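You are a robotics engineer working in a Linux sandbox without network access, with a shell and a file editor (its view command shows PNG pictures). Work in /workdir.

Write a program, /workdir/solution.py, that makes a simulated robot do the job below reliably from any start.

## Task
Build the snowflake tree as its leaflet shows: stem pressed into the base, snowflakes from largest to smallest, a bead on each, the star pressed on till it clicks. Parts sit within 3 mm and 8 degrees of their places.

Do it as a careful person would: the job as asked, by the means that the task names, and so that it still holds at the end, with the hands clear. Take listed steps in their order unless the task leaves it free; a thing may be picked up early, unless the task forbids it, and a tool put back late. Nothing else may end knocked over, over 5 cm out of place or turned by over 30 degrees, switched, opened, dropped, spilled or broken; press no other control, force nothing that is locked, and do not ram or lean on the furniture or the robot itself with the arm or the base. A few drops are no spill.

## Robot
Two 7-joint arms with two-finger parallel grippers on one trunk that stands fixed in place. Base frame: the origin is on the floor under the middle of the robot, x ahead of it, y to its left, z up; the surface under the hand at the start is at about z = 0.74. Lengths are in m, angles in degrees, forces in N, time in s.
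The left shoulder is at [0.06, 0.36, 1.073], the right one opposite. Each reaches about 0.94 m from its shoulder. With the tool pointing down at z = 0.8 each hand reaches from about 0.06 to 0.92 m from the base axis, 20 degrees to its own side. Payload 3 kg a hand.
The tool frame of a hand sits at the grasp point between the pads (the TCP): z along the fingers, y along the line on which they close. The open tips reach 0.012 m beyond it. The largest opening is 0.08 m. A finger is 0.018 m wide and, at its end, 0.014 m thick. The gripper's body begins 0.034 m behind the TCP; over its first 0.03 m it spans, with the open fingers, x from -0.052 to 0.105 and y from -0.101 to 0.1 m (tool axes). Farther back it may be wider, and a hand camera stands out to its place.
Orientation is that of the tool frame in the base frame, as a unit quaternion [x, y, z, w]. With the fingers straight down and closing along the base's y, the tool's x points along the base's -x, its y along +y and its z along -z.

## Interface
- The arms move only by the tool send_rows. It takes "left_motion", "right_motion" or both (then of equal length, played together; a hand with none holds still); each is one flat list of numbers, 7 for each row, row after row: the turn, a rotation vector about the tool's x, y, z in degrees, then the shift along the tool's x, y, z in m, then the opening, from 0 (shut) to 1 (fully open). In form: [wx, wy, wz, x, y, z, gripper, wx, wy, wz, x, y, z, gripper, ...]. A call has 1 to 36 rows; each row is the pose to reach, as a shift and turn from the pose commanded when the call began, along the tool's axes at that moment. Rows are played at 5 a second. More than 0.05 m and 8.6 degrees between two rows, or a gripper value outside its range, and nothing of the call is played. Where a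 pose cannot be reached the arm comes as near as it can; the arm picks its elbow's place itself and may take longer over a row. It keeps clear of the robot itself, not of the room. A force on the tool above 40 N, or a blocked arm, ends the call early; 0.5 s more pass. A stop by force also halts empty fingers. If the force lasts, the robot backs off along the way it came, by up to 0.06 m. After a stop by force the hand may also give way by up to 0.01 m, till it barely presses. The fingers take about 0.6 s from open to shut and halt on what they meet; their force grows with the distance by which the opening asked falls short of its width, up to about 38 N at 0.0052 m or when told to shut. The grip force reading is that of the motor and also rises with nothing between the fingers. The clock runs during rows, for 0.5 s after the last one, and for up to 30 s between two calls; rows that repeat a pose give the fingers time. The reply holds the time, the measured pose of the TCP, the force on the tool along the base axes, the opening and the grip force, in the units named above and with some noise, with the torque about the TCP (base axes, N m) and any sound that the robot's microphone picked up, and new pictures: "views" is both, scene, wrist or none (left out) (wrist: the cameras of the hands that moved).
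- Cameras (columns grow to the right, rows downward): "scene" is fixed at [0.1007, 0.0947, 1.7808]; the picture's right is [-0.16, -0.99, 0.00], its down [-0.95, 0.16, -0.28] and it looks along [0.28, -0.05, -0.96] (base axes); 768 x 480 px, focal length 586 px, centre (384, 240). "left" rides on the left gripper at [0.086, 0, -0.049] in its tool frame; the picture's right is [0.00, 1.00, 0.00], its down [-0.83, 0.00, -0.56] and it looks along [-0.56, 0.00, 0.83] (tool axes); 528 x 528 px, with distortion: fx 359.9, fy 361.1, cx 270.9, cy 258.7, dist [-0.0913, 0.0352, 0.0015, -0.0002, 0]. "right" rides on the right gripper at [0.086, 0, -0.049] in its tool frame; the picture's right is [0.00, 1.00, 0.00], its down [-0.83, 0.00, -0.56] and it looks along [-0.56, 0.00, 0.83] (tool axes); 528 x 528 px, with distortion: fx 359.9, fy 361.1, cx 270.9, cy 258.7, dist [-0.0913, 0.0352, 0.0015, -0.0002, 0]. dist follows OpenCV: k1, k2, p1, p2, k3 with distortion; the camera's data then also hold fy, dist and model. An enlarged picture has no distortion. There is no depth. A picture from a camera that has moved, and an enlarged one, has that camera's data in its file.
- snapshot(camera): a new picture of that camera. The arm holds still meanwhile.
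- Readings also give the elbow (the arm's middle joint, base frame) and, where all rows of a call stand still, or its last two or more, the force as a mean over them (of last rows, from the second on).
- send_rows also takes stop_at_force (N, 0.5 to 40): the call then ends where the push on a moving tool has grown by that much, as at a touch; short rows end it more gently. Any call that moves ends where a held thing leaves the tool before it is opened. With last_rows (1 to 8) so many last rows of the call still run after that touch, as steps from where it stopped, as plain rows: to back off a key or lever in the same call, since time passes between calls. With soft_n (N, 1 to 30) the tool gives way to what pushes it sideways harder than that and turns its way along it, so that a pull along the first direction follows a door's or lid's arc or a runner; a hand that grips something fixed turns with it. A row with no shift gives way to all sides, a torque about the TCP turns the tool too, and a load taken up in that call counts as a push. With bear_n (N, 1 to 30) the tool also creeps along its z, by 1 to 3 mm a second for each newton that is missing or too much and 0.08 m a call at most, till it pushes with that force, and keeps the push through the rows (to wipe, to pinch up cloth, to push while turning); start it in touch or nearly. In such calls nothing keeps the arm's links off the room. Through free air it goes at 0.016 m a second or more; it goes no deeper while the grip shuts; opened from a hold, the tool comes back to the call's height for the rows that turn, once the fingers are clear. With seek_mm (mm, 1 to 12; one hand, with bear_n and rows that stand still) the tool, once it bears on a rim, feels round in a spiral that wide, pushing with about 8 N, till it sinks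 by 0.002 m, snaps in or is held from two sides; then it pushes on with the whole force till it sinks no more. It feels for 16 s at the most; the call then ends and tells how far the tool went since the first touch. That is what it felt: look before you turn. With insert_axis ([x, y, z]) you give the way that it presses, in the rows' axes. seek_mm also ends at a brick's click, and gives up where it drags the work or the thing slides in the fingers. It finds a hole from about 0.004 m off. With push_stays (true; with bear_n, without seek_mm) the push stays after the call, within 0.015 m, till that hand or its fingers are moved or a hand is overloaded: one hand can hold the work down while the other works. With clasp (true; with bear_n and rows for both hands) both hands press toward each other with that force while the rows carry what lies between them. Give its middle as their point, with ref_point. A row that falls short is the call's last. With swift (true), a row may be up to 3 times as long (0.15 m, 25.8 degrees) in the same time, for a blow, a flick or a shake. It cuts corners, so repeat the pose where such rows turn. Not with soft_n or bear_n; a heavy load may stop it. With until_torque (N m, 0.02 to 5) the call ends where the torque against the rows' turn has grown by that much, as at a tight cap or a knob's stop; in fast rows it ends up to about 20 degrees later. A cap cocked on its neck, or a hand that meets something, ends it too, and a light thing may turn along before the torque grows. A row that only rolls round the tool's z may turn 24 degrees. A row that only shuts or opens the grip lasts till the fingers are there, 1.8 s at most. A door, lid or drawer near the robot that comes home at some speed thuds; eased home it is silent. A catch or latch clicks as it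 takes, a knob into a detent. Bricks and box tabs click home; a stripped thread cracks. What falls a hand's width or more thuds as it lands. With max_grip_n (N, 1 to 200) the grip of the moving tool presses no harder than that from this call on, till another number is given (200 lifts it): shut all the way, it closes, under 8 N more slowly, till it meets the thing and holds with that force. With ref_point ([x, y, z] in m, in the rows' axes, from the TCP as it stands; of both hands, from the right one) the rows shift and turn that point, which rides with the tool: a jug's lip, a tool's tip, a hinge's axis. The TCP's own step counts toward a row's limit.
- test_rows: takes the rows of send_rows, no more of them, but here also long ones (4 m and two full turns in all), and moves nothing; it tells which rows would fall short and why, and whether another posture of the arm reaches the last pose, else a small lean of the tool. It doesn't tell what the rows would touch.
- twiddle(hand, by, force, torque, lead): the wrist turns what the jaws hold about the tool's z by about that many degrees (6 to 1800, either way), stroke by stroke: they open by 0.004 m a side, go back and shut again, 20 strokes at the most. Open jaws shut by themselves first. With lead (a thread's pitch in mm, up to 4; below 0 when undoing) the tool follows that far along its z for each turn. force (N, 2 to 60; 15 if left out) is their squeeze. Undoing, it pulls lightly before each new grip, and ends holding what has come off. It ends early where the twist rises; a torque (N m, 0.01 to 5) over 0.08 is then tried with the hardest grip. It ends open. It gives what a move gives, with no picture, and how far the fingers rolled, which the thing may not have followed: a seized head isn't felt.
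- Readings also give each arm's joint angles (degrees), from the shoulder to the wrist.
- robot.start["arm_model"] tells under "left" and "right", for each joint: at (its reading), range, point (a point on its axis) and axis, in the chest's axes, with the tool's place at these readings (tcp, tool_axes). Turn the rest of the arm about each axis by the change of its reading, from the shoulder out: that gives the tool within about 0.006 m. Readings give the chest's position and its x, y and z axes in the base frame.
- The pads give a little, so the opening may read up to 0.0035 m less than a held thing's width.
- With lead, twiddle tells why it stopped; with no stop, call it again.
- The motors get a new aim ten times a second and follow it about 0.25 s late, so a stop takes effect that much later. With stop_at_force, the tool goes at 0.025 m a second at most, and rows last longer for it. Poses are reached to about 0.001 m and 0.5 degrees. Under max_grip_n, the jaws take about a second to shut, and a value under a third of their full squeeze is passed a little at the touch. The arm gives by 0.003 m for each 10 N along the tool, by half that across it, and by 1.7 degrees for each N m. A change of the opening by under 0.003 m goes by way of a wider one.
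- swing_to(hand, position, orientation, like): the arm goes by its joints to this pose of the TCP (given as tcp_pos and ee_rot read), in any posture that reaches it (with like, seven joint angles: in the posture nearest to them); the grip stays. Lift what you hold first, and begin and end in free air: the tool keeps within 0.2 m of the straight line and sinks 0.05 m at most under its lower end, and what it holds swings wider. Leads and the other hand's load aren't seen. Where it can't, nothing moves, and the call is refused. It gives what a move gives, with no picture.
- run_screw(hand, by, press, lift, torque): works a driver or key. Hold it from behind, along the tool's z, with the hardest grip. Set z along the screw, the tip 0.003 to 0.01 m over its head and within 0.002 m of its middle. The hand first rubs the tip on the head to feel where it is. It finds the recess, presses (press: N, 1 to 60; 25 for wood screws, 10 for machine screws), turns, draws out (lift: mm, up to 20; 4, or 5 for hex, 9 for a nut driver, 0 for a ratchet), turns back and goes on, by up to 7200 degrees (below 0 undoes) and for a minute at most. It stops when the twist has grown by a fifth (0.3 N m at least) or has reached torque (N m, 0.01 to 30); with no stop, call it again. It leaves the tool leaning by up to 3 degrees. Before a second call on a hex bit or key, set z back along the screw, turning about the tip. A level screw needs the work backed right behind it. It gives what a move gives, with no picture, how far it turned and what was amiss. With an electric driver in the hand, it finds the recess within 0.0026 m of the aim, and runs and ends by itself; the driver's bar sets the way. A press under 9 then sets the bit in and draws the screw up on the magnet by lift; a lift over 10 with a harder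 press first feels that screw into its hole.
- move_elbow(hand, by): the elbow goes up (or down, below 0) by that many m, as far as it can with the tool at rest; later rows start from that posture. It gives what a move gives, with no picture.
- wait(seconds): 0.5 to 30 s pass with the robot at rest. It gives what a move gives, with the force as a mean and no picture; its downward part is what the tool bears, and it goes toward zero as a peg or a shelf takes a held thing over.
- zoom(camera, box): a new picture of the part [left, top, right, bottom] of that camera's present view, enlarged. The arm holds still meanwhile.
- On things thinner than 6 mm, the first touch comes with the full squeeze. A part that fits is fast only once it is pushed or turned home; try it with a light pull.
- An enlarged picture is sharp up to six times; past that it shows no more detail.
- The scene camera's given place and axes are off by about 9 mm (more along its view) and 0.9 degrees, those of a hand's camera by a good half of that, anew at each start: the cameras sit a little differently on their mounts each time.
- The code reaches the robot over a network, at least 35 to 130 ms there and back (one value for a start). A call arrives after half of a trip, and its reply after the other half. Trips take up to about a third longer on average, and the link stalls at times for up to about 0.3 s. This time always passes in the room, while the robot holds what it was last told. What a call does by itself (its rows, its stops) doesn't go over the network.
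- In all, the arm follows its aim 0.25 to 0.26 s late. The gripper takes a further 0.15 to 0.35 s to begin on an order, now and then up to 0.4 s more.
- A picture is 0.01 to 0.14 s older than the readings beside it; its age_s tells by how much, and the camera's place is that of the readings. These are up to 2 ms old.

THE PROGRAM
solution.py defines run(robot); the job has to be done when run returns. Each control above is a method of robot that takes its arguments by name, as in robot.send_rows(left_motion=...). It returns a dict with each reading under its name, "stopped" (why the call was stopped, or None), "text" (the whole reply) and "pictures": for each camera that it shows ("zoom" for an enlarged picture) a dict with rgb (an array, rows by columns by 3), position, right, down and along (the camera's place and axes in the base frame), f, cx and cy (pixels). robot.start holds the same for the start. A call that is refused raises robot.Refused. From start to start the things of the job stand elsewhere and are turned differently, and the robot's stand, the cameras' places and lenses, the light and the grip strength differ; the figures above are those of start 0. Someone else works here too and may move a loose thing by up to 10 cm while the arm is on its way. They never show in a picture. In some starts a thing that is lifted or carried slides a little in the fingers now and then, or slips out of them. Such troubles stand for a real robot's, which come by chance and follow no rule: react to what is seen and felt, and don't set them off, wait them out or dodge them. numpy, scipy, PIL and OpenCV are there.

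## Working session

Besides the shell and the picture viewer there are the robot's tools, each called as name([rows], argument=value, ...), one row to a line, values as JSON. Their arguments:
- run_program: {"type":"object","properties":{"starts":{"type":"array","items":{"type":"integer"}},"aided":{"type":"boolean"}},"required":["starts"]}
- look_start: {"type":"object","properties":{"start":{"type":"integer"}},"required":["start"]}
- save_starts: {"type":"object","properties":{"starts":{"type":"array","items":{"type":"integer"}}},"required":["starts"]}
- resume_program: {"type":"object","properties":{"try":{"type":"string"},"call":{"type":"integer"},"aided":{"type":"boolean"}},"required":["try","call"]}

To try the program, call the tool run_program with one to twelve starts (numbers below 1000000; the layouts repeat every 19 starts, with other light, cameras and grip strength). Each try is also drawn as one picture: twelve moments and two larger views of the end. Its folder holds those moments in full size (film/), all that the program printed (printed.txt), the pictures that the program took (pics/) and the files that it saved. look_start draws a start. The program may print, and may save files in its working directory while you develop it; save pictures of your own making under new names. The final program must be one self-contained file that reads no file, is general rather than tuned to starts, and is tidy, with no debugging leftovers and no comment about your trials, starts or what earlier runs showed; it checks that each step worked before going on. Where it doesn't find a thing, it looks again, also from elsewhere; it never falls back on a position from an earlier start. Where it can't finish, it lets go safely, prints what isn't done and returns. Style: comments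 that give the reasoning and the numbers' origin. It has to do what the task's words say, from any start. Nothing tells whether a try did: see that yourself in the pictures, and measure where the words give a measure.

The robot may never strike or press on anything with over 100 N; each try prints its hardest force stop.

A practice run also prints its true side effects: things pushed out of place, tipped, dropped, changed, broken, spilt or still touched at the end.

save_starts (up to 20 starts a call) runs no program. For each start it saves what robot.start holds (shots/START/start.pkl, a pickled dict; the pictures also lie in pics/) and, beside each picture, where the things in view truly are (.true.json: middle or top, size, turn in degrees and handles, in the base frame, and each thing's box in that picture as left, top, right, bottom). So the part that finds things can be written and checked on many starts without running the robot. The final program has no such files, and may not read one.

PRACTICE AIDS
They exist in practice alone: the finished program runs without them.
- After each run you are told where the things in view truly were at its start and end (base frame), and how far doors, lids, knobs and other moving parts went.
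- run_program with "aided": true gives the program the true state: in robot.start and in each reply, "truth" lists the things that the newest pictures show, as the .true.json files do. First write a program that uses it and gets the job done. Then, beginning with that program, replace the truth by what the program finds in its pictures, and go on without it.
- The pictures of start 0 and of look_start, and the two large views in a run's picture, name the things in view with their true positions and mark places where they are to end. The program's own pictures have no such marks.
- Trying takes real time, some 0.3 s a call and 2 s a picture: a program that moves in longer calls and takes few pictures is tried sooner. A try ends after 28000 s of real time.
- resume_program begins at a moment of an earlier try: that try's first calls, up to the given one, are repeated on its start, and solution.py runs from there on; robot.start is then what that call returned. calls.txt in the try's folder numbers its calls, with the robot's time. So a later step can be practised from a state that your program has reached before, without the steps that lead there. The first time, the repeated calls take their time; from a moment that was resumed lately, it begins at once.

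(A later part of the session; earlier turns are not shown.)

```bash
cd /workdir && cat dev/head.py dev/p5_arm.py && cat dev/exp4.py && cat dev/build.sh
```

```text
"""Build the snowflake tree as its leaflet shows.

The hand cameras are calibrated on the mat's grid and every part is located by fitting its shape to the
pictures. Grips and paths are chosen against a height map of the table. Each part is looked at again just
before it is gripped, in the hand above the tree, and once it is seated; what fails a check is found
again and done over.

Lengths are in m, angles in degrees and forces in N unless a comment says otherwise.
"""
import collections
import contextlib
import functools
import itertools
import re

import cv2
import numpy as np
from scipy import ndimage
from scipy.spatial.transform import Rotation

# The workplace, as measured in calibrated pictures.
TABLE_GUESS = 0.74  # from the robot's description; the calibration finds the true height
MAT_SIZE = np.array([0.33, 0.72])
MAT_THICKNESS = 0.012
MAT_COLOUR = np.array([0.215, 0.165])  # ln(R/G) and ln(G/B) under white light
GRID_PITCH = 0.0254
LEAFLET_WIDTH, LEAFLET_HEIGHT = 0.42, 0.265  # an A3 sheet that leans back by 30 degrees; nothing here is taller
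CLUTTER_HEIGHT = 0.09  # other things beside the mat, of which the label printer is the tallest
PRINTER_OVERHANGS = np.array([(0.008, 0.008), (0.026, 0.032)])  # how far in from its sides, and out from its front


# ------------------------------------------------------------------ the arms
# The hand's measures are in mm in the tool frame, from the robot's description and from side views.

PAD_MIDDLE = 0.003  # beyond the TCP
FULL_OPENING = 0.08
TOUCH = 3  # N; the force readings scatter by 1 N
UPPER_ARM, FOREARM, WRIST_OFFSET, WRIST_HEIGHT = 0.327, 0.393, 0.088, 0.207  # from start["arm_model"]
HAND_BOXES = [
    box((-21, 21), (-103, 103), (-75, -34)),  # palm
    box((-32, 32), (-105, 105), (-108, -75)),  # back of the hand
    box((-53, -21), (-18, 18), (-86, -44)),  # box on the side away from the camera
    apply(pose(turn_about("y", -34), [0.086, 0, -0.049]), box((-12, 12), (-13, 13), (-26, -2))),  # camera
    apply(pose(turn_about("y", -21), [0.026, 0, -0.089]), box((0, 62), (-5, 5), (-10, 0))),  # its rod
]


class Mishap(Exception):
    """A step did not work; it can be done over after a new look."""


class GiveUp(Exception):
    """The job cannot go on."""


class Load:
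    """A part in the fingers, with its placing in the tool frame, its width, and where the hand took it."""

    def __init__(self, part, placing, gap, taken_at):
        self.name, self.shape, self.placing, self.gap, self.taken_at = part.name, part.shape, placing, gap, taken_at

    @property
    def held_point(self):
        """The point of the part's axis that is nearest to the middle of the pads, in the tool frame."""
        return apply(self.placing, apply(np.linalg.inv(self.placing), UP * PAD_MIDDLE) * UP)


def finger_pieces(gap):
    """Pad, slanting link and root of both fingers, as convex pieces with eight corners."""
    link = np.array([(x, y, z) for x in (-10, 10) for pair in (((16, -24), (7, -5)), ((26, -24), (14, -5)))
                     for y, z in pair]) / 1000
    one = [box((-9, 9), (0, 14), (-5.5, 12)), link, box((-10.5, 10.5), (11, 26), (-34, -22))]
    return [(piece + [0, gap / 2, 0]) * [1, side, 1] for piece in one for side in (1, -1)]


def skin(corners, spacing):
    """Points on the faces of a piece with eight corners."""
    cube = corners.reshape(2, 2, 2, 3)
    counts = [int(np.linalg.norm(np.diff(cube, axis=axis), axis=-1).max() / spacing) + 2 for axis in range(3)]
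    shares = np.array(list(itertools.product(*(np.linspace(0, 1, count) for count in counts))))
    shares = shares[np.any((shares == 0) | (shares == 1), axis=1)]
    return np.einsum("ni,nj,nk,ijkc->nc", *(np.column_stack([1 - share, share]) for share in shares.T), cube)


def tube(low, high, radius):
    """Points on a tube along z, close enough together that the stem cannot pass between them."""
    return np.vstack([ring(radius, height, int(radius * 750)) for height in np.arange(low, high, 0.008)])


@functools.lru_cache(maxsize=None)
def finger_skin(gap_mm):
    return np.vstack([skin(piece, 0.003) for piece in finger_pieces(gap_mm / 1000)])


def wrist_frame(hand, forearm, hinge):
    """The wrist's frame for these directions: y along its hinge, toward the arm's left, and z up the forearm."""
    tool = hand[:3, 2]
    place = hand[:3, 3] - WRIST_HEIGHT * tool - WRIST_OFFSET * unit(cross(tool, hinge))
    return pose(np.column_stack([cross(forearm, hinge), hinge, -forearm]), place)


def heading_of(hand):
    """Where the hand's camera would point if the hand were stood upright."""
    return bearing(turn_between(hand[:3, 2], -UP) @ hand[:3, 0])


class Arm:
    """One arm: its readings, its camera, a rough model of its posture, and its moves."""

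    def __init__(self, robot, side, readings, sounds):
        self.robot, self.side, self.readings, self.sounds = robot, side, readings, sounds
        self.sign = 1 if side == "left" else -1
        self.lens = Lens()
        self.opening = self.gap
        self.load = None
        self.leant = False
        self.mount = np.linalg.inv(self.hand) @ View(robot.start["pictures"][side], self.lens).given
        model = self.model = robot.start["arm_model"][side]
        self.chest = pose(np.array(readings["chest axes"]).T, readings["chest position"])
        self.shoulder = apply(self.chest, model["point"][1])
        # The hand's turn against the wrist's offset with the last joint in the middle of its range.
        offset = np.subtract(model["point"][6], model["point"][5]) @ np.array(model["tool_axes"]).T
        sense = np.sign(np.dot(model["axis"][6], model["tool_axes"][2]))
        self.middle_roll = -bearing(offset) + sense * (np.mean(model["range"][6]) - model["at"][6])
        # The wrist has a handle that points along that offset in the same middle position.
        handle = apply(pose(turn_about("z", -self.middle_roll)), box((30, 92), (-24, 24), (-150, -108)))
        self.body = np.vstack([skin(piece, 0.006) for piece in HAND_BOXES + [handle]]
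                              + [tube(-0.25, -0.108, 0.046)])
        # The forearm ends in a drum round the hinge that stands out 13 cm toward the other arm. With the fingers
        # at the table, that hangs lower than the stem's tip.
        drum = np.vstack([tube(-0.06, 0.14, radius) for radius in (0.058, 0.03)]) @ turn_about("x", -90).T
        bridge = skin(box((-45, 45), (30, 132), (0, 200)), 0.007)
        self.forearm = np.vstack([drum, bridge, tube(0.0, 0.26, 0.058)]) * [1, -self.sign, 1]

    @property
    def hand(self):
        return pose(Rotation.from_quat(self.readings[self.side + "_ee_rot"]).as_matrix(),
                    self.readings[self.side + "_tcp_pos"])

    @property
    def gap(self):
        return self.readings[self.side + "_finger_gap"]

    def eye_at(self, hand):
        return apply(hand, self.mount[:3, 3])

    def posture(self, hand):
        """The arm with its elbow up: the wrist's frame, the stretch, the roll from mid range and the wrist's bend."""
        tool = hand[:3, 2]
        above = hand[:3, 3] - WRIST_HEIGHT * tool
        offset = unit((above - self.shoulder) * [1, 1, 0])
        level = cross(UP, offset)
        for _ in range(3):
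            wrist = above - WRIST_OFFSET * offset
            stretch = np.linalg.norm(wrist - self.shoulder)
            cosine = (stretch ** 2 + FOREARM ** 2 - UPPER_ARM ** 2) / (2 * stretch * FOREARM)
            # The forearm's axis dips 12 degrees under the line from elbow to wrist.
            slope = np.arcsin((wrist - self.shoulder)[2] / stretch) - np.arccos(np.clip(cosine, -1, 1)) - np.radians(12)
            forearm = unit((wrist - self.shoulder) * [1, 1, 0]) * np.cos(slope) + UP * np.sin(slope)
            # The wrist's hinge lies across forearm and tool; where these are nearly in line it stays level.
            hinge = cross(forearm, tool)
            hinge = unit(hinge * np.sign(unit(hinge) @ level + 0.3) + 0.1 * level)
            offset = unit(cross(tool, hinge))
        roll = wrapped(-bearing(offset @ hand[:3, :3]) - self.middle_roll)
        bend = np.degrees(np.arctan2(forearm @ offset, forearm @ tool))
        return wrist_frame(hand, forearm, hinge), stretch, roll, bend

    def strain(self, hand):
        """0 for an easy pose, some units near a limit of the arm, infinite beyond it.

        The arm is straight at 0.72, rolls 164 degrees each way and bends back by 33 at the wrist.
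        """
        _, stretch, roll, bend = self.posture(hand)
        if not (0.2 < stretch < 0.713 and abs(roll) < 152 and bend > -22):
            return np.inf
        return 4 * (ramp(stretch, 0.66, 0.713) + ramp(abs(roll), 110, 152) + ramp(bend, 20, -22))

    def rise_needed(self, hand, heights, gap, load=(), swings=(-6, 6), exempt=0.0):
        """How far the hand has to go up (or may go down) for it, the forearm and these tool points to clear the map.

        swings: how far round the tool's axis the wrist may be from where it is with the elbow right up.
        exempt: how much of the fingers' ends is left out.
        """
        wrist = np.linalg.inv(hand) @ self.posture(hand)[0]
        forearms = [apply(hand @ pose(turn_about("z", swing)) @ wrist, self.forearm) for swing in swings]
        fingers = finger_skin(round(gap * 1000)) - UP * exempt
        points = np.vstack([apply(hand, np.vstack([self.body, fingers, *load])), *forearms])
        return float(np.max(heights[cell_of(points)] - points[:, 2]))

    def forearm_clears(self, hand, heights):
        """Whether the forearm, turned as the joints now read, clears the map once the hand is lowered to that pose."""
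        turn, axes = self.chest[:3, :3], np.array(self.model["axis"])
        changes = np.subtract(self.readings[self.side + "_joint angles"], self.model["at"])
        for axis, change in zip(axes[:5], changes):
            turn = turn @ turn_by(axis * np.radians(change))
        points = apply(wrist_frame(hand, -self.sign * turn @ axes[4], turn @ axes[5]), self.forearm)
        return np.all(widened(heights, 0.004)[cell_of(points)] < points[:, 2])

    def glide(self, start, end, step, angle=6):
        """Poses after `start` up to `end`, so far apart at most, turning the way that the last joint allows."""
        headings = np.array([heading_of(start), heading_of(end)])
        sweep = bearing(end[:3, 3] - self.shoulder) - bearing(start[:3, 3] - self.shoulder)
        # The modelled roll jumps where the wrist is nearly straight, so a small move just turns the short way.
        small = abs(sweep) + difference(start, end)[1] < 25
        expected = 0.0 if small else sweep - (self.posture(end)[2] - self.posture(start)[2])
        swing = expected + wrapped(headings[1] - headings[0] - expected)
        first, last = (turn_about("z", -heading) @ hand[:3, :3] for heading, hand in zip(headings, (start, end)))
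        tilt = Rotation.from_matrix(last @ first.T).as_rotvec()
        shift = end[:3, 3] - start[:3, 3]
        count = int(max(np.linalg.norm(shift) / step, (abs(swing) + np.degrees(np.linalg.norm(tilt))) / angle)) + 1
        return [pose(turn_about("z", headings[0] + swing * share) @ turn_by(tilt * share) @ first,
                     start[:3, 3] + shift * share) for share in np.arange(1, count + 1) / count]

    def rows(self, poses):
        """Rows from the measured pose. The robot adds them to its commanded pose, which works off the arm's sag."""
        steps = np.linalg.inv(self.hand) @ np.array(poses)
        turns = Rotation.from_matrix(steps[:, :3, :3]).as_rotvec(degrees=True)
        for before, turn in zip(turns, turns[1:]):
            if np.linalg.norm(turn - before) > 180:  # past half a turn the vector has to grow on, not flip round
                turn -= 360 * unit(turn)
        rows = np.column_stack([turns, steps[:, :3, 3], np.full(len(steps), min(self.opening / FULL_OPENING, 1.0))])
        return {self.side + "_motion": rows.ravel().tolist()}

    def reaches(self, *poses):
        """The robot's own verdict on going through these poses."""
        path = [self.hand]
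        for end in poses:
            path += self.glide(path[-1], end, 1.0, 60)
        return "fall short" not in self.robot.test_rows(**self.rows(path[1:]))["text"]

    def send(self, poses, **options):
        """Play the poses. Returns why the arm stopped short, or None; raises Mishap if the load is lost."""
        for first in range(0, len(poses), 20):  # 20 rows stay under half a turn from where their call began
            shift, turn = difference(self.hand, poses[first])
            if shift > 0.049 or turn > 8.5:
                return "it fell behind"
            reply = self.robot.send_rows(**self.rows(poses[first:first + 20]), **options)
            self.readings.update(reply)
            self.sounds += re.findall("snap|click|pop", " ".join(re.findall("heard:.*", reply["text"])))
            self.leant = "leant on" in reply["text"]
            if self.load and (reply["stopped"] or self.gap < self.load.gap - 0.002):
                self.readings.update(self.robot.wait(seconds=1))  # empty fingers take a second to shut
                self.load.gap = self.gap
                if self.gap < 0.002:
                    self.load = None
                    raise Mishap("it slipped out of the fingers")
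            if reply["stopped"]:
                return reply["stopped"]
        return None

    def line(self, end, step=0.02, **options):
        """A straight move in rows of this length. The last row is repeated for the arm to come to rest."""
        return self.send(self.glide(self.hand, end, step) + [end], **options)

    def feel_to(self, end, step):
        """A straight move that ends at a touch; one that is not felt again at a second go was only noise."""
        return self.line(end, step, stop_at_force=TOUCH) and self.line(end, step, stop_at_force=TOUCH)

    def settle(self, end, near=0.001):
        """Go there and work off what the joints' friction leaves, which is up to 2 mm."""
        for _ in range(3):
            if np.any(np.array(difference(self.hand, end)) > (near, 0.7)):
                self.line(end)

    def raise_elbow(self, unless_within):
        """The elbow creeps sideways from move to move, and the posture model holds only while it is up."""
        sideways = unit(cross(UP, self.posture(self.hand)[0][:3, 3] - self.shoulder))
        if abs(sideways @ (self.readings[self.side + "_elbow"] - self.shoulder)) > unless_within:
            self.readings.update(self.robot.move_elbow(hand=self.side, by=0.3))

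    @property
    def wound_up(self):
        """Under an upright upper arm the first and third joints wind up against each other."""
        return abs(self.readings[self.side + "_joint angles"][0]) > 70

    @property
    def flipped(self):
        """A wrist that was bent back may come out of that turned over, and rows then run it into its stops."""
        return abs(self.readings[self.side + "_joint angles"][4]) > 110

    def unwind(self, end, heights):
        """Swing to that pose in the posture of the start, if there is the free air that this takes."""
        below = max(heights[within(point, 0.2)].max() for point in np.linspace(self.hand[:3, 3], end[:3, 3], 5))
        if min(self.hand[2, 3], end[2, 3]) > below + 0.07:  # it may stray by 20 cm and sink by 5
            with contextlib.suppress(self.robot.Refused):
                self.readings.update(self.robot.swing_to(
                    hand=self.side, position=end[:3, 3].tolist(), like=self.robot.start[self.side + "_joint angles"],
                    orientation=Rotation.from_matrix(end[:3, :3]).as_quat().tolist()))

    def travel(self, end, heights, then_down=0.0):
        """Go to a pose as low as 25 mm of room under and around arm and load allow, and feel down at the end.

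        then_down: how much lower the hand is to go afterwards.
        """
        self.raise_elbow(0.05)
        path = [self.hand] + self.glide(self.hand, end, 0.015, 3.5)
        room = widened(heights, 0.025)
        load = [apply(self.load.placing, self.load.shape.corners)] if self.load else []
        # On the way, the creeping elbow swings the wrist round by up to 45 degrees.
        levels = [hand[2, 3] + max(0.0, self.rise_needed(hand, room, self.gap, load, (-45, 0, 45)) + 0.025)
                  for hand in path]
        # One hill without dips, begun a step early and ended a step late.
        levels = np.minimum(np.maximum.accumulate(levels), np.maximum.accumulate(levels[::-1])[::-1])
        levels = ndimage.maximum_filter1d(levels, 3)
        over = [shifted(hand, UP * (level - hand[2, 3])) for hand, level in zip(path, levels)]
        across = [hand for before, after in zip(over, over[1:]) for hand in self.glide(before, after, 0.02)]
        # The arm cuts corners unless their pose is repeated.
        stopped = self.send(self.glide(path[0], over[0], 0.03) + [over[0]] + across[1::2] + [over[-1]] * 2)
        lowest = shifted(end, -UP * then_down)
        if not stopped and not self.forearm_clears(lowest, heights):
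            self.raise_elbow(0.0)
            stopped = None if self.forearm_clears(lowest, heights) else "its forearm has no room"
        if not stopped and over[-1][2, 3] > end[2, 3]:
            stopped = self.feel_to(end, 0.005)
        if stopped or difference(self.hand, end)[0] > 0.012:
            raise Mishap(f"the {self.side} hand did not get to where it was sent ({stopped})")

    def set_fingers(self, opening, force=None):
        self.opening, self.load = opening, None
        self.send([self.hand] * 2, **({"max_grip_n": force} if force else {}))

    def look(self, points=None):
        """A picture of the whole view, or enlarged as far as still shows these points."""
        picture = self.robot.start["pictures"][self.side]
        size = len(picture["rgb"])
        half = size / 2
        if points is not None:
            local = apply(np.linalg.inv(self.hand @ self.mount @ self.lens.seat), points)
            pixels = local[:, :2] / np.maximum(local[:, 2:], 0.005) * picture["f"] + [picture["cx"], picture["cy"]]
            low, high = np.clip([pixels.min(axis=0), pixels.max(axis=0)], 0, size)
            half = max((high - low).max() / 2 + 20, size / 8)
        if half < 0.4 * size:
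            middle = np.clip((low + high) / 2, half, size - half)
            reply = self.robot.zoom(camera=self.side, box=np.round([*(middle - half), *(middle + half)]).tolist())
        else:
            reply = self.robot.snapshot(camera=self.side)
        self.readings.update(reply)
        view = View(reply["pictures"]["zoom" if half < 0.4 * size else self.side], self.lens)
        self.hide_in(view)
        return view

    def hide_in(self, view, pieces=()):
        """Mark the fingers, and these pieces of the hand, as hiding what lies behind them in the view."""
        margin = round(self.lens.doubt * view.pixels_per_metre(self.hand[:3, 3])) + 2
        hide(finger_pieces(self.gap) + list(pieces), self.hand, [view], margin)



# ======================= EXPERIMENT: forced flip
def _build(self):
    self.survey(); w = self.world
    for arm, low in itertools.product(self.arms, (0, 1, 2)):
        s = arm.sign; j = np.array([62, 20, -85, 131, -132, -18, -29.]) if low else np.array([0, 10, 0, 140, -160, -10, 0.])
        if s < 0: j[[0, 2, 4]] *= -1; j[6] = -90 - j[6]
        hi = pose(hand_turn(30*s, 34), [.5, (.45, .45, .3)[low]*s + w.mat[1,3]*.5, .98])
        self.go(arm, hi)
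        try: arm.readings.update(arm.robot.swing_to(hand=arm.side, position=hi[:3,3].tolist(), orientation=Rotation.from_matrix(hi[:3,:3]).as_quat().tolist(), like=j.tolist()))
        except arm.robot.Refused as e: _say('refused', e); continue
        _say('FLIP', arm.side, arm.readings[arm.side + '_joint angles'], arm.flipped)
        if low: arm.line(pose(hand_turn(10*s, 24), [*hi[:2,3], .85]))
        _say('NOW', arm.side, arm.readings[arm.side + '_joint angles'], arm.flipped)
        with self.mending(): self.go(arm, pose(hand_turn(180, 0), [.5, .2*s, .9]))
        _say('AFTER', arm.side, arm.readings[arm.side + '_joint angles'], arm.flipped, arm.hand[:3,3])
    raise GiveUp('experiment over')
Builder.build = _build
#!/bin/bash
cd /workdir
cat dev/head.py dev/p[1-9]_*.py > solution.py
[ "$1" = final ] || cat dev/debug.py >> solution.py
[ "$1" = exp ] && cat dev/exp.py >> solution.py
python -c "import ast;ast.parse(open('/workdir/solution.py').read())" && wc -l solution.py
```

```bash
cd /workdir && cat dev/p8_job.py | head -290
```

```text
# ------------------------------------------------------------------ the job

TRIES = 10
GRIP_FORCE = {"flake": 25, "bead": 15, "stem": 200, "star": 200}  # 200 is no limit: these two are pressed


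def seat_of(shape, level=0):
    """A part's place in the tree's frame. The collar is 24 mm high, a flake 4 mm and a bead 15 mm.

    The leaflet's view from above has the green flakes' tips and the star along the mat, and the white
    flakes' tips between the green ones.
    """
    height = {"stem": 0.0, "flake": 0.026 + 0.019 * level, "bead": 0.0355 + 0.019 * level, "star": 0.193}[shape.kind]
    return pose(turn_about("z", 90 if shape.colour in ("green", "gold") else 0), UP * height)


def askew(shape, seat):
    """How far a flake or the star is turned from the way that the leaflet shows."""
    return wrapped(bearing(seat[:3, 0]) - bearing(seat_of(shape)[:3, 0]), shape.step) if shape.step else 0.0


def entry_of(shape, level=0):
    """How far over its seat a part is when it just meets the base or the stem's tip."""
    return -STEM.bottom if shape is STEM else STEM.top - seat_of(shape, level)[2, 3] - shape.bottom


STEPS = ([("stem", STEM, 0)] + [(f"{shape.kind} {level + 1}", shape, level) for level, flake in enumerate(FLAKES)
                                for shape in (flake, BEAD)] + [("star", STAR, 0)])
FINISHED_TREE = alone(BASE) + [(shape, seat_of(shape, level)) for _, shape, level in STEPS[:-1]]


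class Builder(Scout):
    """Handles the parts, and sets right what goes wrong with them."""

    def __init__(self, robot):
        super().__init__(robot)
        self.troubles = Mishap, robot.Refused
        self.plan = None  # the one under way
        self.failed = []  # those that ended in a mishap
        self.handy = []  # beads that can wait where they lie
        self.home = None  # where the tree belongs while it is moved aside

    @property
    def steps_left(self):
        return STEPS[max(len(self.world.built) - 1, 0):]

    @property
    def clicked(self):
        return bool(self.sounds) and self.sounds[-1] != "pop"

    # ---- taking and carrying

    def choose(self, parts, target):
        """A plan for the nearest of these parts that can be set down quietly, else for any; or None."""
        world, loud = self.world, None
        for part in sorted(parts, key=lambda part: apart(part.place[:3, 3], target.seat[:3, 3])):
            found = plans(self.arms, part, world.heights(part), target, self.failed)
            if not found and np.any((world.ground > world.floor) & within(part.place[:3, 3], 0.04)):
                found = plans(self.arms, part, world.heights(part, overhangs=False), target, self.failed,
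                              widened(world.heights(part), 0.004))
            for plan in found[:8]:
                if self.reaches(plan.arm, shifted(plan.hand, UP * 0.06), plan.hand,
                                shifted(plan.end, UP * (target.most_fall + 0.03)), shifted(plan.end, UP * plan.fall)):
                    if plan.fall < QUIET_FALL + 0.005:
                        return plan
                    loud = loud or plan
                    break
        return loud

    def grip(self, plan):
        """Shut the fingers on the part. False if it has shifted so far that the grip has to be chosen anew."""
        self.plan = plan
        part, arm, hand, shape = plan.part, plan.arm, plan.hand, plan.part.shape
        placing = np.linalg.inv(hand) @ part.place
        above = plan.way_out * max(0.04, apply(part.place, shape.corners)[:, 2].max() + 0.027 - hand[2, 3])
        arm.set_fingers(plan.width + SLACK)
        self.go(arm, shifted(hand, above * [1, 1, 0]), above[2])
        shift, turn = self.inspect(arm, part)
        if shift > 0.003 or turn > 12:
            return False
        if shape is BEAD:
            hand = shifted(hand, part.place[:3, 3] - apply(hand, placing[:3, 3]))
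        else:
            hand = part.place @ np.linalg.inv(placing)
        arm.settle(shifted(hand, above))
        # Slowly where a finger could meet the mat or the table, which do not give.
        touched = arm.feel_to(shifted(hand, plan.way_out * 0.015), 0.004) or arm.leant or arm.feel_to(hand, 0.0012)
        if arm.leant or touched and arm.hand[2, 3] > hand[2, 3] + 0.003:
            raise Mishap("the hand met something on the way down")
        arm.settle(pose(hand[:3, :3], [*hand[:2, 3], np.clip(arm.hand[2, 3], hand[2, 3], hand[2, 3] + 0.001)]))
        if not self.is_still_there(arm, part):
            arm.line(shifted(arm.hand, above))
            self.failed.append(plan)
            return False
        tips = apply(hand, finger_skin(round(arm.gap * 1000)))[:, 2].min()
        if shape is not BEAD and tips < self.world.level_at(hand[:3, 3]) + TIP_ROOM + 0.001:
            # A thin part that lies on the ground needs every millimetre of the pads: feel for the ground.
            arm.feel_to(shifted(hand, -UP * 2 * TIP_ROOM), 0.0007)
            arm.line(shifted(arm.hand, UP * 0.0005))
        arm.set_fingers(0.0, GRIP_FORCE[shape.kind])
        least = BEAD.top - BEAD.bottom if shape is BEAD else plan.width
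        if not least - 0.0045 < arm.gap < plan.width + 0.003:  # the pads give by up to 3.5 mm
            raise Mishap(f"the fingers closed to {arm.gap * 1000:.0f} mm, not on its {plan.width * 1000:.0f} mm")
        arm.load = Load(part, np.linalg.inv(arm.hand) @ part.place, arm.gap, arm.hand)
        if shape.kind != "flake":  # closing draws the part into the middle between the pads
            arm.load.placing[1, 3] -= arm.load.placing[1, 3] if shape is BEAD else arm.load.held_point[1]
        if shape is BEAD and arm.gap < least + 0.001:  # by its flat ends
            arm.load.placing[:3, :3] = turn_about("x", 90)
        self.world.forget(part)
        return True

    def pick(self, plan):
        """Grip the part and lift it off its post. False if the grip has to be chosen anew."""
        if not self.grip(plan):
            return False
        arm = plan.arm
        if arm.line(shifted(arm.hand, plan.way_out * LIFT), 0.005, stop_at_force=12):
            arm.line(arm.load.taken_at, 0.005, stop_at_force=12)
            arm.set_fingers(plan.width + SLACK)
            raise Mishap("it does not come free")
        return True

    def show_star(self, arm):
        """The hand's own camera sees only the star's edge, so turn its face to the parked camera for a look."""
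        straight = arm.hand
        face = bearing((straight @ arm.load.placing)[:3, 1])
        away = wrapped(bearing(self.other(arm).hand[:3, 3] - straight[:3, 3]) - face, 180)
        turned = pose(turn_about("z", away - np.clip(away, -35, 35)) @ straight[:3, :3], straight[:3, 3])
        if arm.strain(turned) < np.inf:
            arm.line(turned)
        points = framing(STAR, arm.hand @ arm.load.placing)
        self.inspect_load(arm, [self.watch(arm, points), arm.look(points)])
        arm.line(straight)

    def bring(self, arm, target_of, entry, at_tree=True):
        """Hold the load true over its seat, 4 mm above where it starts to engage (`entry` over the seat).

        Returns the hand pose that seats it and how far above that the hand has to stop.
        """
        load = arm.load

        def aim(**costs):
            _, hand, fall = target_of().best_hand(arm, load.shape, load.placing, load.gap + 0.001, arm.hand, **costs)
            if hand is None:
                raise Mishap("it lies in the fingers so that it cannot be seated")
            return hand, fall

        def look(below):
            points = framing(load.shape, arm.hand @ load.placing)
            if load.shape is STEM:  # its foot matters, and the base's hole
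                points = points[STEM.corners[:, 2] < 0.03]
            points = np.vstack([points, points - UP * below])
            views = [arm.look(points)]
            if load.shape is STAR or arm.hand[2, 2] > -0.6:  # the hand's own camera then sees too little
                views.append(self.watch(arm, points))
            self.inspect_load(arm, views)
            return views

        for _ in range(3):
            hand, fall = aim()
            self.go(arm, shifted(hand, UP * fall), entry + 0.018 - fall)
            if load.shape is STAR and abs(load.placing[1, 1]) > 0.7:
                self.show_star(arm)
            views = look(0.03)
            if not at_tree or self.inspect_tree(views):
                break
            arm.line(shifted(arm.hand, UP * 0.03))
            self.find_tree_again()
        else:
            raise Mishap("the tree cannot be made out under it")
        for _ in range(6):
            hand, fall = aim(cost_per_degree=1)  # now that it is there, the hand keeps its heading if it can
            shift, turn = difference(arm.hand @ load.placing, shifted(hand, UP * (entry + 0.004)) @ load.placing)
            if shift < 0.0012 and turn < (4 if load.shape is BEAD else 2):
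                return hand, fall
            if turn > 5:  # a large turn swings the part down, so it is made higher up
                arm.line(shifted(hand, UP * (entry + 0.018)))
            arm.settle(shifted(hand, UP * (entry + 0.004)), 0.0006)
            look(0.01)
        raise Mishap("it does not stay put in the fingers")

    def let_go(self, arm, above):
        """Open the fingers if they are shut, and draw the hand straight up to that height."""
        # A leaning finger may lie under one of the star's points or the printer's label: it goes back as it came.
        hooks = (arm.load and arm.load.shape is STAR and arm.hand[2, 2] > -0.98
                 or arm.rise_needed(arm.hand, self.world.ground, arm.gap) > 0.02)
        arm.set_fingers(arm.opening or min(arm.gap + SLACK, FULL_OPENING))
        if hooks:
            arm.line(arm.hand @ pose(place=-UP * 0.04), 0.008)
        arm.line(shifted(arm.hand, UP * max(above - arm.hand[2, 3], 0.0)), 0.015)

    # ---- putting parts on the tree

    def tree_target(self, shape, level=0):
        """The seat, moved under the stem's tip as that sways."""
        world = self.world
        # A threaded part may be let go once it is 15 mm down the stem.
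        most_fall = 0.002 if shape in (STEM, STAR) else entry_of(shape, level) - 0.015
        return Target(shifted(world.tree @ seat_of(shape, level), world.sway), world.heights(), most_fall)

    def thread(self, arm, level):
        """Thread the load on the stem, take it down as far as the hand can go and let go."""
        world, load, shape = self.world, arm.load, arm.load.shape
        entry = entry_of(shape, level)
        for _ in range(4):
            hand, fall = self.bring(arm, lambda: self.tree_target(shape, level), entry)
            # On the tip it would tilt in the fingers under less force than can be felt, so look as well.
            stopped = arm.line(shifted(hand, UP * (entry - 0.010)), 0.002, stop_at_force=TOUCH)
            shift, turn = self.inspect_load(arm, [arm.look(framing(shape, arm.hand @ load.placing))])
            if not stopped and shift < 0.003 and turn < (12 if shape is BEAD else 5):
                break
            arm.line(shifted(arm.hand, UP * 0.025), 0.005)
        else:
            raise Mishap("it does not go onto the stem")
        # The way down ends on the upright, which also sets a swaying stem straight.
        arm.feel_to(shifted(hand, UP * max(fall, 0.001) - world.sway), 0.004)
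        self.let_go(arm, world.tree[2, 3] + STEM.top + 0.045)

    def press(self, arm, height):
        """The click comes at 8 to 15 N. The arm gives 3 mm for each 10 N, so it aims well under the seat's height."""
        for force in (16, 24, 32):
            if not self.clicked:
                arm.line(shifted(arm.hand, UP * (height - 0.012 - arm.hand[2, 3])), 0.0007, stop_at_force=force)

    def press_home(self, arm):
        """Press the stem into the base, or the star onto the stem, till it clicks."""
        shape = arm.load.shape
        entry = entry_of(shape)
        for _ in range(4):
            hand, _ = self.bring(arm, lambda: self.tree_target(shape), entry)
            arm.line(shifted(hand, UP * 0.002), 0.001, stop_at_force=TOUCH + 1)
            if arm.hand[2, 3] - hand[2, 3] > entry - 0.005:  # on the rim: feel round for the hole
                arm.send([arm.hand] * 5, bear_n=8, seek_mm=3, insert_axis=(-UP @ arm.hand[:3, :3]).tolist())
            if arm.hand[2, 3] - hand[2, 3] < entry - 0.005:
                self.press(arm, hand[2, 3])
            if self.clicked:
                break
            arm.line(shifted(hand, UP * (entry + 0.018)), 0.004)
        else:
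            raise Mishap("it does not click home")
        self.let_go_upright(arm)

    def let_go_upright(self, arm, turn=0.0):
        """Bring the held stem or star over the base's hole, turn it by so much, and let go."""
        world, load = self.world, arm.load
        held = apply(arm.hand, load.held_point)
        upright = pose(turn_about("z", turn), [*world.tree[:2, 3], held[2]]) @ shifted(arm.hand, -held)
        arm.line(upright, 0.001, stop_at_force=8)
        world.sway = np.zeros(3)
        self.let_go(arm, (world.tree @ seat_of(load.shape))[2, 3] + load.shape.top + 0.045)

    def check_seat(self, views):
        """Where the next part is on the tree, or None, and whether that is its seat: then it counts as built."""
        world, (_, shape, level) = self.world, self.steps_left[0]
        seat = seat_of(shape, level)
        place, quality = fit(alone(bare_stem(0.024) if shape is STEM else shape), world.swayed_tree @ seat, views,
                             [3, 3, 8, 1.5, 1.5, 4], spins(10, 20, 30) if shape.step else (), reach=0.006)
        found = np.linalg.inv(world.swayed_tree @ seat) @ place
        if quality < GOOD_FIT or apart(found[:3, 3], (0, 0)) > 0.005 or found[2, 3] < -0.006:
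            return None, False
        # A part in its seat measures up to 2.5 mm and 3 degrees off. A bead's round outline hardly shows a tilt.
        lies_flat = found[2, 3] < 0.005 and (shape is BEAD or angle_between(found[:3, 2], UP) < 6)
        seated = self.clicked if shape in (STEM, STAR) else lies_flat
        if seated:
            world.built.append((shape, seat @ pose(turn_about("z", bearing(found[:3, 0]) if shape.step else 0))))
        return place, seated

    def put_on(self):
        """One try at putting the next part on the tree."""
        world, (name, shape, level) = self.world, self.steps_left[0]
        if all(part.shape is not shape for part in world.loose):
            self.sweep()
        parts = [part for part in world.loose if part.shape is shape]
        if not parts:
            raise GiveUp(f"{name} is not found")
        # One that is stuck on the stem has to be seated before another goes on.
        parts = [part for part in parts if apart(part.place[:3, 3], world.tree[:3, 3]) < 0.01] or parts
        if shape.kind == "flake" and any(self.set_aside([cover]) for cover in world.lying_on(parts[0])):
            return
        plan = self.choose(parts, self.tree_target(shape, level))
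        if plan is None:
            if not (self.set_aside(parts) or self.move_tree_off(parts) or shape is BEAD and self.push_out(parts[0])):
                print(f"{name}: no hand gets at it as it seems to lie")
                self.find_again(parts[0], self.arms[0])
        elif self.pick(plan):
            arm = plan.arm
            self.sounds.clear()
            if shape in (STEM, STAR):
                self.press_home(arm)
            else:
```

```bash
cd /workdir && cat dev/p8_job.py | tail -n +291; cat dev/debug.py
```

```text
                self.thread(arm, level)
            points = np.vstack([framing(shape, world.tree @ seat_of(shape, level)),
                                apply(world.tree, ring(0.01, STEM.top))])
            views = [arm.look(points)] + ([self.watch(arm, points)] if shape is STAR else [])
            if not self.check_seat(views)[1]:
                raise Mishap("it is not seen in its seat")
            if shape is not STAR:
                self.inspect_tree(views)

    # ---- the finishing touches

    def straighten(self):
        """Take the tree by its star and stand it upright, with the star fast and facing as the leaflet shows."""
        seat = self.world.built[-1][1]
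        plan = self.choose([Part("tree", STAR, self.world.swayed_tree @ seat)], self.tree_target(STAR))
        if plan and self.grip(plan):
            self.press(plan.arm, plan.arm.hand[2, 3])
            self.let_go_upright(plan.arm, -askew(STAR, seat))

    def turn_flake(self, shape, seat):
        """Take a tip of a flake on the tree between the fingers, as in a fork, and lead it round to its place."""
        place, room = self.world.swayed_tree @ seat, widened(self.world.heights(built=alone(BASE)), 0.01)
        width = 0.29 * shape.radius  # of the diamond, which begins at 0.66 of the radius
        # Leaning by 45 degrees, with their leading corner level with the flake, the fingers pass the flakes
        # above and below it with 4 mm to spare. At the lowest one, 40 degrees keep the camera off the posts.
        corner, back = pose(place=[0.009, 0, -0.012]), pose(place=-UP * 0.05)
        ways = [(lean, arm, pose(hand_turn(tip, -lean), towards(tip) * (0.66 * shape.radius + 0.003)) @ corner)
                for lean in (45, 40) for arm in self.arms for tip in range(0, 360, 60)]
        for _, arm, fork in sorted(ways, key=lambda way: (-way[0], way[1].strain(place @ way[2]))):
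            arc = [place @ pose(turn_about("z", turn)) @ fork for turn in np.linspace(0, -askew(shape, seat), 12)]
            if all(arm.strain(hand) < 5 and arm.rise_needed(hand, room, 0.03) < 0 for hand in arc) \
                    and self.reaches(arm, arc[0] @ back, arc[0], arc[-1]):
                arm.set_fingers(width + 0.007)
                self.go(arm, arc[0] @ back)
                arm.settle(arc[0] @ pose(place=-UP * 0.025))
                if not arm.feel_to(arc[0], 0.002):
                    arm.settle(arc[0])
                    arm.set_fingers(width + 0.001)  # squeezing the diamond's wedge would push the tree away
                    arm.send(arc + arc[-1:], stop_at_force=TOUCH + 2)
                    arm.set_fingers(width + 0.007)
                arm.line(arm.hand @ back, 0.005)
                return
        raise GiveUp("no hand gets at a flake that has been knocked round")

    def true_up(self):
        """One round of checking the finished tree and setting it right. True if nothing was amiss.

        The job allows 3 mm and 8 degrees, of which a third is left for the errors of measuring. The stem's
        play in the base alone is 3 mm at the star, and a part that falls on the tree may turn a flake.
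        """
        world = self.world
        try:
            self.inspect_finished()
        except Mishap:
            self.find_tree_again()
            return False
        turned = [(shape, seat) for shape, seat in world.built if abs(askew(shape, seat)) > 5.3]
        if np.linalg.norm(world.sway) > 0.0016 or not self.clicked or turned and turned[-1][0] is STAR:
            self.straighten()
        elif turned:
            self.turn_flake(*turned[0])  # those above it may turn along, so the lowest comes first
        else:
            return True
        return False

    # ---- moving parts about, and setting mishaps right

    def free_seat(self, shape, side):
        """A place on the mat with room for the flat part and the fingers, before the tree and toward that side."""
        world = self.world
        turn, lift = rests(shape)[-1][:2]
        room = world.room_on_mat(world.heights() + within(world.tree[:3, 3], 0.1))
        handy = world.tree[:2, 3] + [-0.11, 0.1 * np.sign(side[1] - world.tree[1, 3])]
        costs = np.linalg.norm(CELL_PLACES - handy, axis=-1) + 20 * np.maximum(shape.radius + 0.025 - room, 0)
        return pose(turn, [*CELL_PLACES.reshape(-1, 2)[np.argmin(costs)], world.mat[2, 3] + lift])

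    def aside_target(self, part):
        """A bead that is tipped by less than 44 degrees drops onto its flat end, and a tipped star onto its face."""
        seat, heights = self.free_seat(part.shape, part.place[:3, 3]), self.world.heights(part)
        if part.shape is not STAR:
            return Target(seat, heights, 0.008, (0, 20, 35, 90) if part.shape is BEAD else (0,))

        def cost_from(place):
            found = plans(self.arms, Part(part.name, STAR, place), heights, self.tree_target(STAR))
            return found[0].cost if found else np.inf

        # A hand has to lean far over a lying star's top to seat it, so it matters which way that points.
        seats = [pose(turn_about("z", turn) @ seat[:3, :3], seat[:3, 3]) for turn in range(0, 360, 30)]
        return Target(min(seats, key=cost_from), heights, 0.04, (0, 30, 60))

    def set_aside(self, parts):
        """Move one of these parts to where it is easier to bring to the tree. False if no hand gets at any."""
        target = self.aside_target(parts[0])
        plan = None if parts[0].shape is STEM else self.choose(parts, target)  # a stem is no easier elsewhere
        if plan and self.pick(plan):
            hand, fall = self.bring(plan.arm, lambda: target, target.most_fall, at_tree=False)
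            plan.arm.feel_to(shifted(hand, UP * max(fall - TIP_ROOM, 0.0005)), 0.0012)
            self.let_go(plan.arm, plan.arm.hand[2, 3] + 0.05)
            self.find_again(plan.part, plan.arm)
        return plan is not None

    def push_out(self, part):
        """Push a bead out of a corner where the fingers cannot get round it. False if they cannot get behind it."""
        world = self.world
        for plan in pushes(self.arms, part, world.heights(part), world.level_at(part.place[:3, 3]))[:8]:
            if self.reaches(plan.arm, shifted(plan.hand, UP * 0.06), plan.hand, plan.end):
                self.plan, arm = plan, plan.arm
                arm.set_fingers(0.04)  # shut, they would hide it from the camera
                self.go(arm, plan.hand, 0.05)
                if self.inspect(arm, part)[0] < 0.003:
                    arm.set_fingers(0.0, GRIP_FORCE["bead"])
                    arm.settle(shifted(plan.hand, UP * 0.02))
                    blocked = arm.feel_to(plan.hand, 0.0012)
                    for _ in range(0 if blocked else 6):  # under leaning fingers it sticks and slips
                        if not arm.feel_to(plan.end, 0.002):
                            break
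                    arm.line(shifted(arm.hand, UP * 0.05 - 0.004 * unit((plan.end - plan.hand)[:3, 3])), 0.01)
                    self.find_again(part, arm)
                return True
        return False

    def move_tree(self, spot):
        """Lift the tree by its stem or star, and set it down there. False if no hand can."""
        world = self.world
        shape = STEM if self.steps_left else STAR
        top = Part("tree", shape, world.swayed_tree @ seat_of(shape))
        way = (spot - world.tree[:3, 3]) * [1, 1, 0]
        plan = self.choose([top], Target(shifted(top.place, way), world.heights(built=[]), 0.002))
        if plan and self.grip(plan):
            arm, taken_at = plan.arm, plan.arm.hand
            for offset in (0 * way, way):  # it may hang aslant, and must not drag its rim over the mat
                arm.line(shifted(taken_at, offset + UP * 0.018), 0.003, stop_at_force=10)
            arm.line(shifted(arm.hand, UP * (taken_at - arm.hand)[2, 3]), 0.002, stop_at_force=6)
            world.tree[:2, 3] += (arm.hand - taken_at)[:2, 3]
            self.let_go(arm, top.place[2, 3] + shape.top + 0.045)
            self.find_tree_again()
        return plan is not None

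    def move_tree_off(self, parts):
        """Make room for hand and forearm at a part that has fallen close to the tree. False if that is no help."""
        world, start = self.world, self.world.tree[:3, 3].copy()
        part = min(parts, key=lambda part: apart(part.place[:3, 3], start))
        if len(world.built) < 2 or apart(part.place[:3, 3], start) < 0.01:
            return False
        room = world.room_on_mat(world.heights(part, built=[]))
        needed = min(FLAKES[0].radius + 0.005, room[cell_of(start)] - CELL)
        target = self.aside_target(part)
        ways = [towards(way) * distance for distance in (0.06, 0.11) for way in range(0, 360, 30)]
        for way in sorted(ways, key=lambda way: -apart(start + way, part.place[:3, 3])):
            moved = [(shape, shifted(seat, way @ world.tree[:3, :3])) for shape, seat in world.built]
            if (room[cell_of(np.linspace(start, start + way, 20))].min() >= needed
                    and plans(self.arms, part, world.heights(part, moved), target)):
                self.home = start if self.home is None else self.home
                if self.move_tree(start + way):
                    return True
        return False

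    def make_room(self):
        """Move the beads that could not be reached once the whole tree stands beside them."""
        world = self.world
        for _ in range(TRIES):
            target = self.tree_target(BEAD, len(FLAKES) - 1)
            beads = [part for part in world.loose if part.shape is BEAD and part not in self.handy]
            boxed_in = [part for part in beads
                        if not plans(self.arms, part, world.heights(part, FINISHED_TREE), target)]
            self.handy += [part for part in beads if part not in boxed_in]
            if not boxed_in:
                return
            with self.mending():
                if not self.set_aside(boxed_in):  # their turn may come while the tree is low
                    self.handy += boxed_in

    def put_down(self, arm):
        """Lower the load as it was taken and let go: stem and star onto their holders, the others onto the mat."""
        load, hand = arm.load, arm.load.taken_at
        if load.shape not in (STEM, STAR):
            hand = shifted(hand, (self.free_seat(load.shape, hand[:3, 3]) - hand @ load.placing)[:3, 3])
        self.go(arm, hand, 0.04)
        arm.feel_to(hand, 0.002)

    def free_hand(self, arm):
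        """Leave the hand empty and 5 cm over what it worked on."""
        for _ in range(2):
            if arm.load and arm.load.name != "tree":
                with contextlib.suppress(*self.troubles):
                    self.put_down(arm)
                    break
        self.let_go(arm, arm.hand[2, 3] + 0.05)

    @contextlib.contextmanager
    def mending(self):
        """After a mishap in the block, free the hand and find the part again."""
        self.plan = None
        try:
            yield
        except self.troubles as trouble:
            print(f"{self.plan.part.name if self.plan else 'between grips'}: {trouble}")
            if self.plan:
                self.failed.append(self.plan)
                self.free_hand(self.plan.arm)
                with contextlib.suppress(*self.troubles):
                    self.find_again(self.plan.part, self.plan.arm)

    def find_again(self, part, arm):
        """Look round where the part lay or left the hand, which may be on the tree, and then everywhere."""
        world = self.world
        if part.name == "tree":
            self.find_tree_again()
            return
        spot = part.place[:3, 3] if part in world.loose else arm.hand[:3, 3]
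        self.lose(part)
        views = self.look_round(spot, 0.30)
        was_due = part.shape is self.steps_left[0][1] and apart(spot, world.tree[:3, 3]) < 0.1
        place, seated = self.check_seat(views) if was_due else (None, False)
        if place is None:
            self.miss_knocked(views, spot)
            self.search(views, within(spot, 0.2))
            self.sweep()
        else:
            self.unfound.pop()
            if not seated:
                world.loose.append(Part(part.name, part.shape, place))

    def build(self):
        self.survey()
        for step in STEPS:
            for _ in range(TRIES):
                if step in self.steps_left:
                    self.make_room()
                    with self.mending():
                        self.put_on()
            if step in self.steps_left:
                raise GiveUp(f"{step[0]} would not go on")
            for _ in range(3):
                if self.home is not None and apart(self.home, self.world.tree[:3, 3]) > 0.002:
                    with self.mending():
                        self.move_tree(self.home)
            self.home = None
        for _ in range(2 * TRIES):
            with self.mending():
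                if self.true_up():
                    return
        raise GiveUp("the finished tree could not be set true")

    def stand_back(self):
        """Leave both hands empty and clear of the work."""
        for arm in sorted(self.arms, key=lambda arm: arm in self.parked):
            with contextlib.suppress(*self.troubles):
                if arm.load:
                    self.free_hand(arm)
                self.park(arm)


def run(robot):
    builder = Builder(robot)
    try:
        builder.build()
        print("The tree is built.")
    except Exception as reason:  # whatever stops the job, it is reported and the hands are left safe
        left = ", ".join(name for name, _, _ in builder.steps_left) or "the last check"
        print(f"Stopped, because {reason}. Not done: {left}.")
    finally:
        builder.stand_back()


# ======================= DEBUG HARNESS (not in the final file)
import time as _time, traceback as _tb, pickle as _pk
np.set_printoptions(precision=4, suppress=True, linewidth=170)
_log = open('log.txt', 'w'); _S = {'n': 0, 'calls': 0, 'truth': [], 't': 0, 'pics': 0, 'quiet': False}
def _say(*a): print('[%d %.0fs]' % (_S['calls'], _S['t']), *a, file=_log, flush=True)
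_vinit = View.__init__
def _keep(self, picture, lens):
    _vinit(self, picture, lens); rgb = np.ascontiguousarray(picture['rgb'])
    if 'dist' in picture: rgb = cv2.undistort(rgb, np.array([[self.focal[0],0,self.centre[0]],[0,self.focal[1],self.centre[1]],[0,0,1]]), np.asarray(picture['dist'],float))
    self.rgb = rgb; self.call = _S['calls']
View.__init__ = _keep
def _draw(view, items, text):
    im = view.rgb[..., ::-1].copy(); im[view.hidden > 0] = im[view.hidden > 0]*.7+np.array([70,0,0])
    for shape, place in items:
        for P, _, _ in contours(shape, place, view):
            for p in view.project(apply(place, P)) if len(P) else []:
                if abs(p).max() < 3000: cv2.circle(im, (int(p[0]*16), int(p[1]*16)), 14, (255,255,0), -1, cv2.LINE_AA, 4)
    cv2.putText(im, text, (3, 520), 0, .6, (0,255,255), 2); return im
def _truth(shape, place):
    c = place[:3,3] + place[:3,2]*{'stem': .0775, 'star': -.005}.get(shape.kind, 0)
    T = [t for t in _S['truth'] if shape.kind in t['name'] and (shape.kind != 'flake' or abs(max(t['size'])-2*shape.radius) < .004)]
    if not T: return ''
    t = min(T, key=lambda t: np.linalg.norm(t['centre']-c))
    return 'ERR %s yaw %.1f truetilt %s' % (((c-t['centre'])*1e3).round(1), wrapped(bearing(place[:3,0])-t['yaw'], shape.step or 1e-9), t['tilt'])
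_fit = fit
def fit(group, guess, views, doubt, turns=(), pivot=None, reach=0.005, heights=None):
    place, q = _fit(group, guess, views, doubt, turns, pivot, reach, heights)
    if not _S['quiet']:
        import sys; f = sys._getframe(1); who = f.f_code.co_name
        if who == 'refit': who = f.f_back.f_code.co_name
        _S['n'] += 1
        _say('  fit%03d' % _S['n'], who, group[0][0].kind, 'q %.2f' % q, 'd', ((place[:3,3]-guess[:3,3])*1e3).round(1), '%.1f deg' % difference(place, guess)[1], 'tilt %.1f' % angle_between(place[:3,2], UP), _truth(group[0][0], place))
        if views and (_S['truth'] or q < .6):
            _pk.dump(dict(who=who, kind=group[0][0].kind, radius=group[0][0].radius, guess=guess, place=place, doubt=doubt, pivot=pivot, reach=reach, truth=_S['truth'],
                views=[dict(jpg=cv2.imencode('.png', v.rgb)[1], frame=v.frame, focal=v.focal, centre=v.centre, cast=v.lens.cast, hidden=np.packbits(v.hidden)) for v in views]), open('d%03d.pkl' % _S['n'], 'wb'))
        for i, v in enumerate(views[:2]):
            cv2.imwrite('f%03d%s.jpg' % (_S['n'], 'b'*i), _draw(v, [(s, place@seat) for s, seat in group], '%s c%d q%.2f' % (who, v.call, q)), [1, 85])
    return place, q
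_find_all = find_all
def find_all(shape, views, world, area, wanted, support=0.0):
    _S['quiet'] = True; r = _find_all(shape, views, world, area, wanted, support); _S['quiet'] = False
    for p in r: _say('  found', shape.kind, p[:3,3], 'tilt %.0f' % angle_between(p[:3,2], UP), _truth(shape, p))
    if len(r) < wanted: _say('  MISSING', shape.kind, wanted-len(r), support)
    return r
_calibrate = calibrate
def calibrate(views, lens):
    r = _calibrate(views, lens); _say('calib', len(views), np.array(r), views[0].lens.seat[:3,3]*1e3, views[0].lens.cast); return r
def _wrap(name, show=lambda a, r: ''):
    f = getattr(Builder, name)
    def g(self, *a, **k):
        if name not in ('choose', 'bring', 'check_seat'): _say(name, [n for n,_,_ in self.steps_left[:1]])
        t = _time.process_time()
        try: r = f(self, *a, **k)
        except Mishap as e: _say('MISHAP in', name, e); raise
        s = show(a, r)
        if s: _say(' ', name, s, 'cpu %.1f' % (_time.process_time()-t))
        return r
    setattr(Builder, name, g)
def _hs(h): return '%s head %.0f tilt %.0f' % (h[:3,3].round(3), heading_of(h), angle_between(h[:3,2], -UP))
_wrap('choose', lambda a, r: 'NONE' if r is None else '%s %s %s cost %.1f fall %.3f' % (r.part.name, r.arm.side, _hs(r.hand), r.cost, r.fall))
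_wrap('bring', lambda a, r: '%s fall %.3f' % (_hs(r[0]), r[1]))
for _n in ('pick', 'thread', 'press_home', 'set_aside', 'look_round', 'put_down', 'straighten', 'turn_flake', 'find_tree_again', 'move_tree', 'sweep'): _wrap(_n)
_wrap('check_seat', lambda a, r: '%s %s' % (r[0] is not None, r[1]))
_wrap('push_out')
_it = Builder.inspect_tree
def _itree(self, views):
    r = _it(self, views); _say('  tree', r, self.world.tree[:2,3], 'sway', (self.world.sway[:2]*1e3).round(1)); return r
Builder.inspect_tree = _itree
_travel = Arm.travel
def _tr(self, end, heights, then_down=0.0):
    try: _travel(self, end, heights, then_down)
    finally: _say('  travel', self.side, _hs(end), 'J', np.round(self.readings[self.side+'_joint angles']).astype(int), 'model roll %.0f bend %.0f' % self.posture(self.hand)[2:])
Arm.travel = _tr
_survey = Builder.survey
def _sv(self):
    _survey(self); H = self.world.heights()
    cv2.imwrite('heights.png', cv2.applyColorMap((np.sqrt(np.clip((H-.735)/.3,0,1))*255).astype(np.uint8), cv2.COLORMAP_TURBO)[::-1,::-1][:550])
Builder.survey = _sv
class _Spy:
    def __init__(s, robot): s.robot, s.start, s.Refused = robot, robot.start, robot.Refused; _S['truth'] = robot.start.get('truth', [])
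    def __getattr__(s, name):
        def call(**k):
            r = getattr(s.robot, name)(**k); _S['calls'] += 1; _S['t'] = r.get('time', _S['t'])
            if r.get('pictures') and 'truth' in r: _S['truth'] = r['truth'] + [t for t in _S['truth'] if 'bead' in t['name'] and all(apart(t['centre'], u['centre']) > .002 for u in r['truth']) or t['name'] not in [u['name'] for u in r['truth']]]
            extra = [l for l in r['text'].split('\n') if l.strip() and not l.startswith(('left_', 'right_', 'chest', 'time', 'truth', 'every row', 'stops so far', 'left joints allow', 'right joints allow'))]
            if name in ('move_elbow', 'swing_to'): _say('   ', name)
            if name == 'send_rows' and (r['stopped'] or extra) or name == 'test_rows' and extra:
                side = 'left' if 'left_motion' in k else 'right'
                _say('   ', name, side, {a: b for a, b in k.items() if 'motion' not in a}, r.get(side+'_tcp_pos'), r.get(side+'_wrist_force'), r.get(side+'_finger_gap'), r['stopped'], ' | '.join(extra)[:170])
            return r
        return call
_run = run
def run(robot):
    try: _run(_Spy(robot))
    except Exception: _say(_tb.format_exc()); print(_tb.format_exc()[-400:])
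    _say('end cpu %.0f' % _time.process_time())
_if = Builder.inspect_finished
def _ifin(self):
    _if(self); _say('  FINISHED turns', np.round([askew(*e) for e in self.world.built if e[0].step], 1), 'sway', (self.world.sway[:2]*1e3).round(1))
Builder.inspect_finished = _ifin
_ch = Builder.choose
def _choose(self, parts, target):
    r = _ch(self, parts, target)
    if r is None:
        w = self.world; ix = lambda s: (FLAKES + [BEAD, BASE, STEM, STAR]).index(s)
        _pk.dump(dict(mat=w.mat, ground=w.ground, fixtures=w.fixtures, tree=w.tree, sway=w.sway, loose=[(p.name, ix(p.shape), p.place) for p in w.loose],
                      built=[(ix(s), seat) for s, seat in w.built], parts=[(p.name, ix(p.shape), p.place) for p in parts], seat=target.seat), open('none%d.pkl' % _S['calls'], 'wb'))
    return r
Builder.choose = _choose
```

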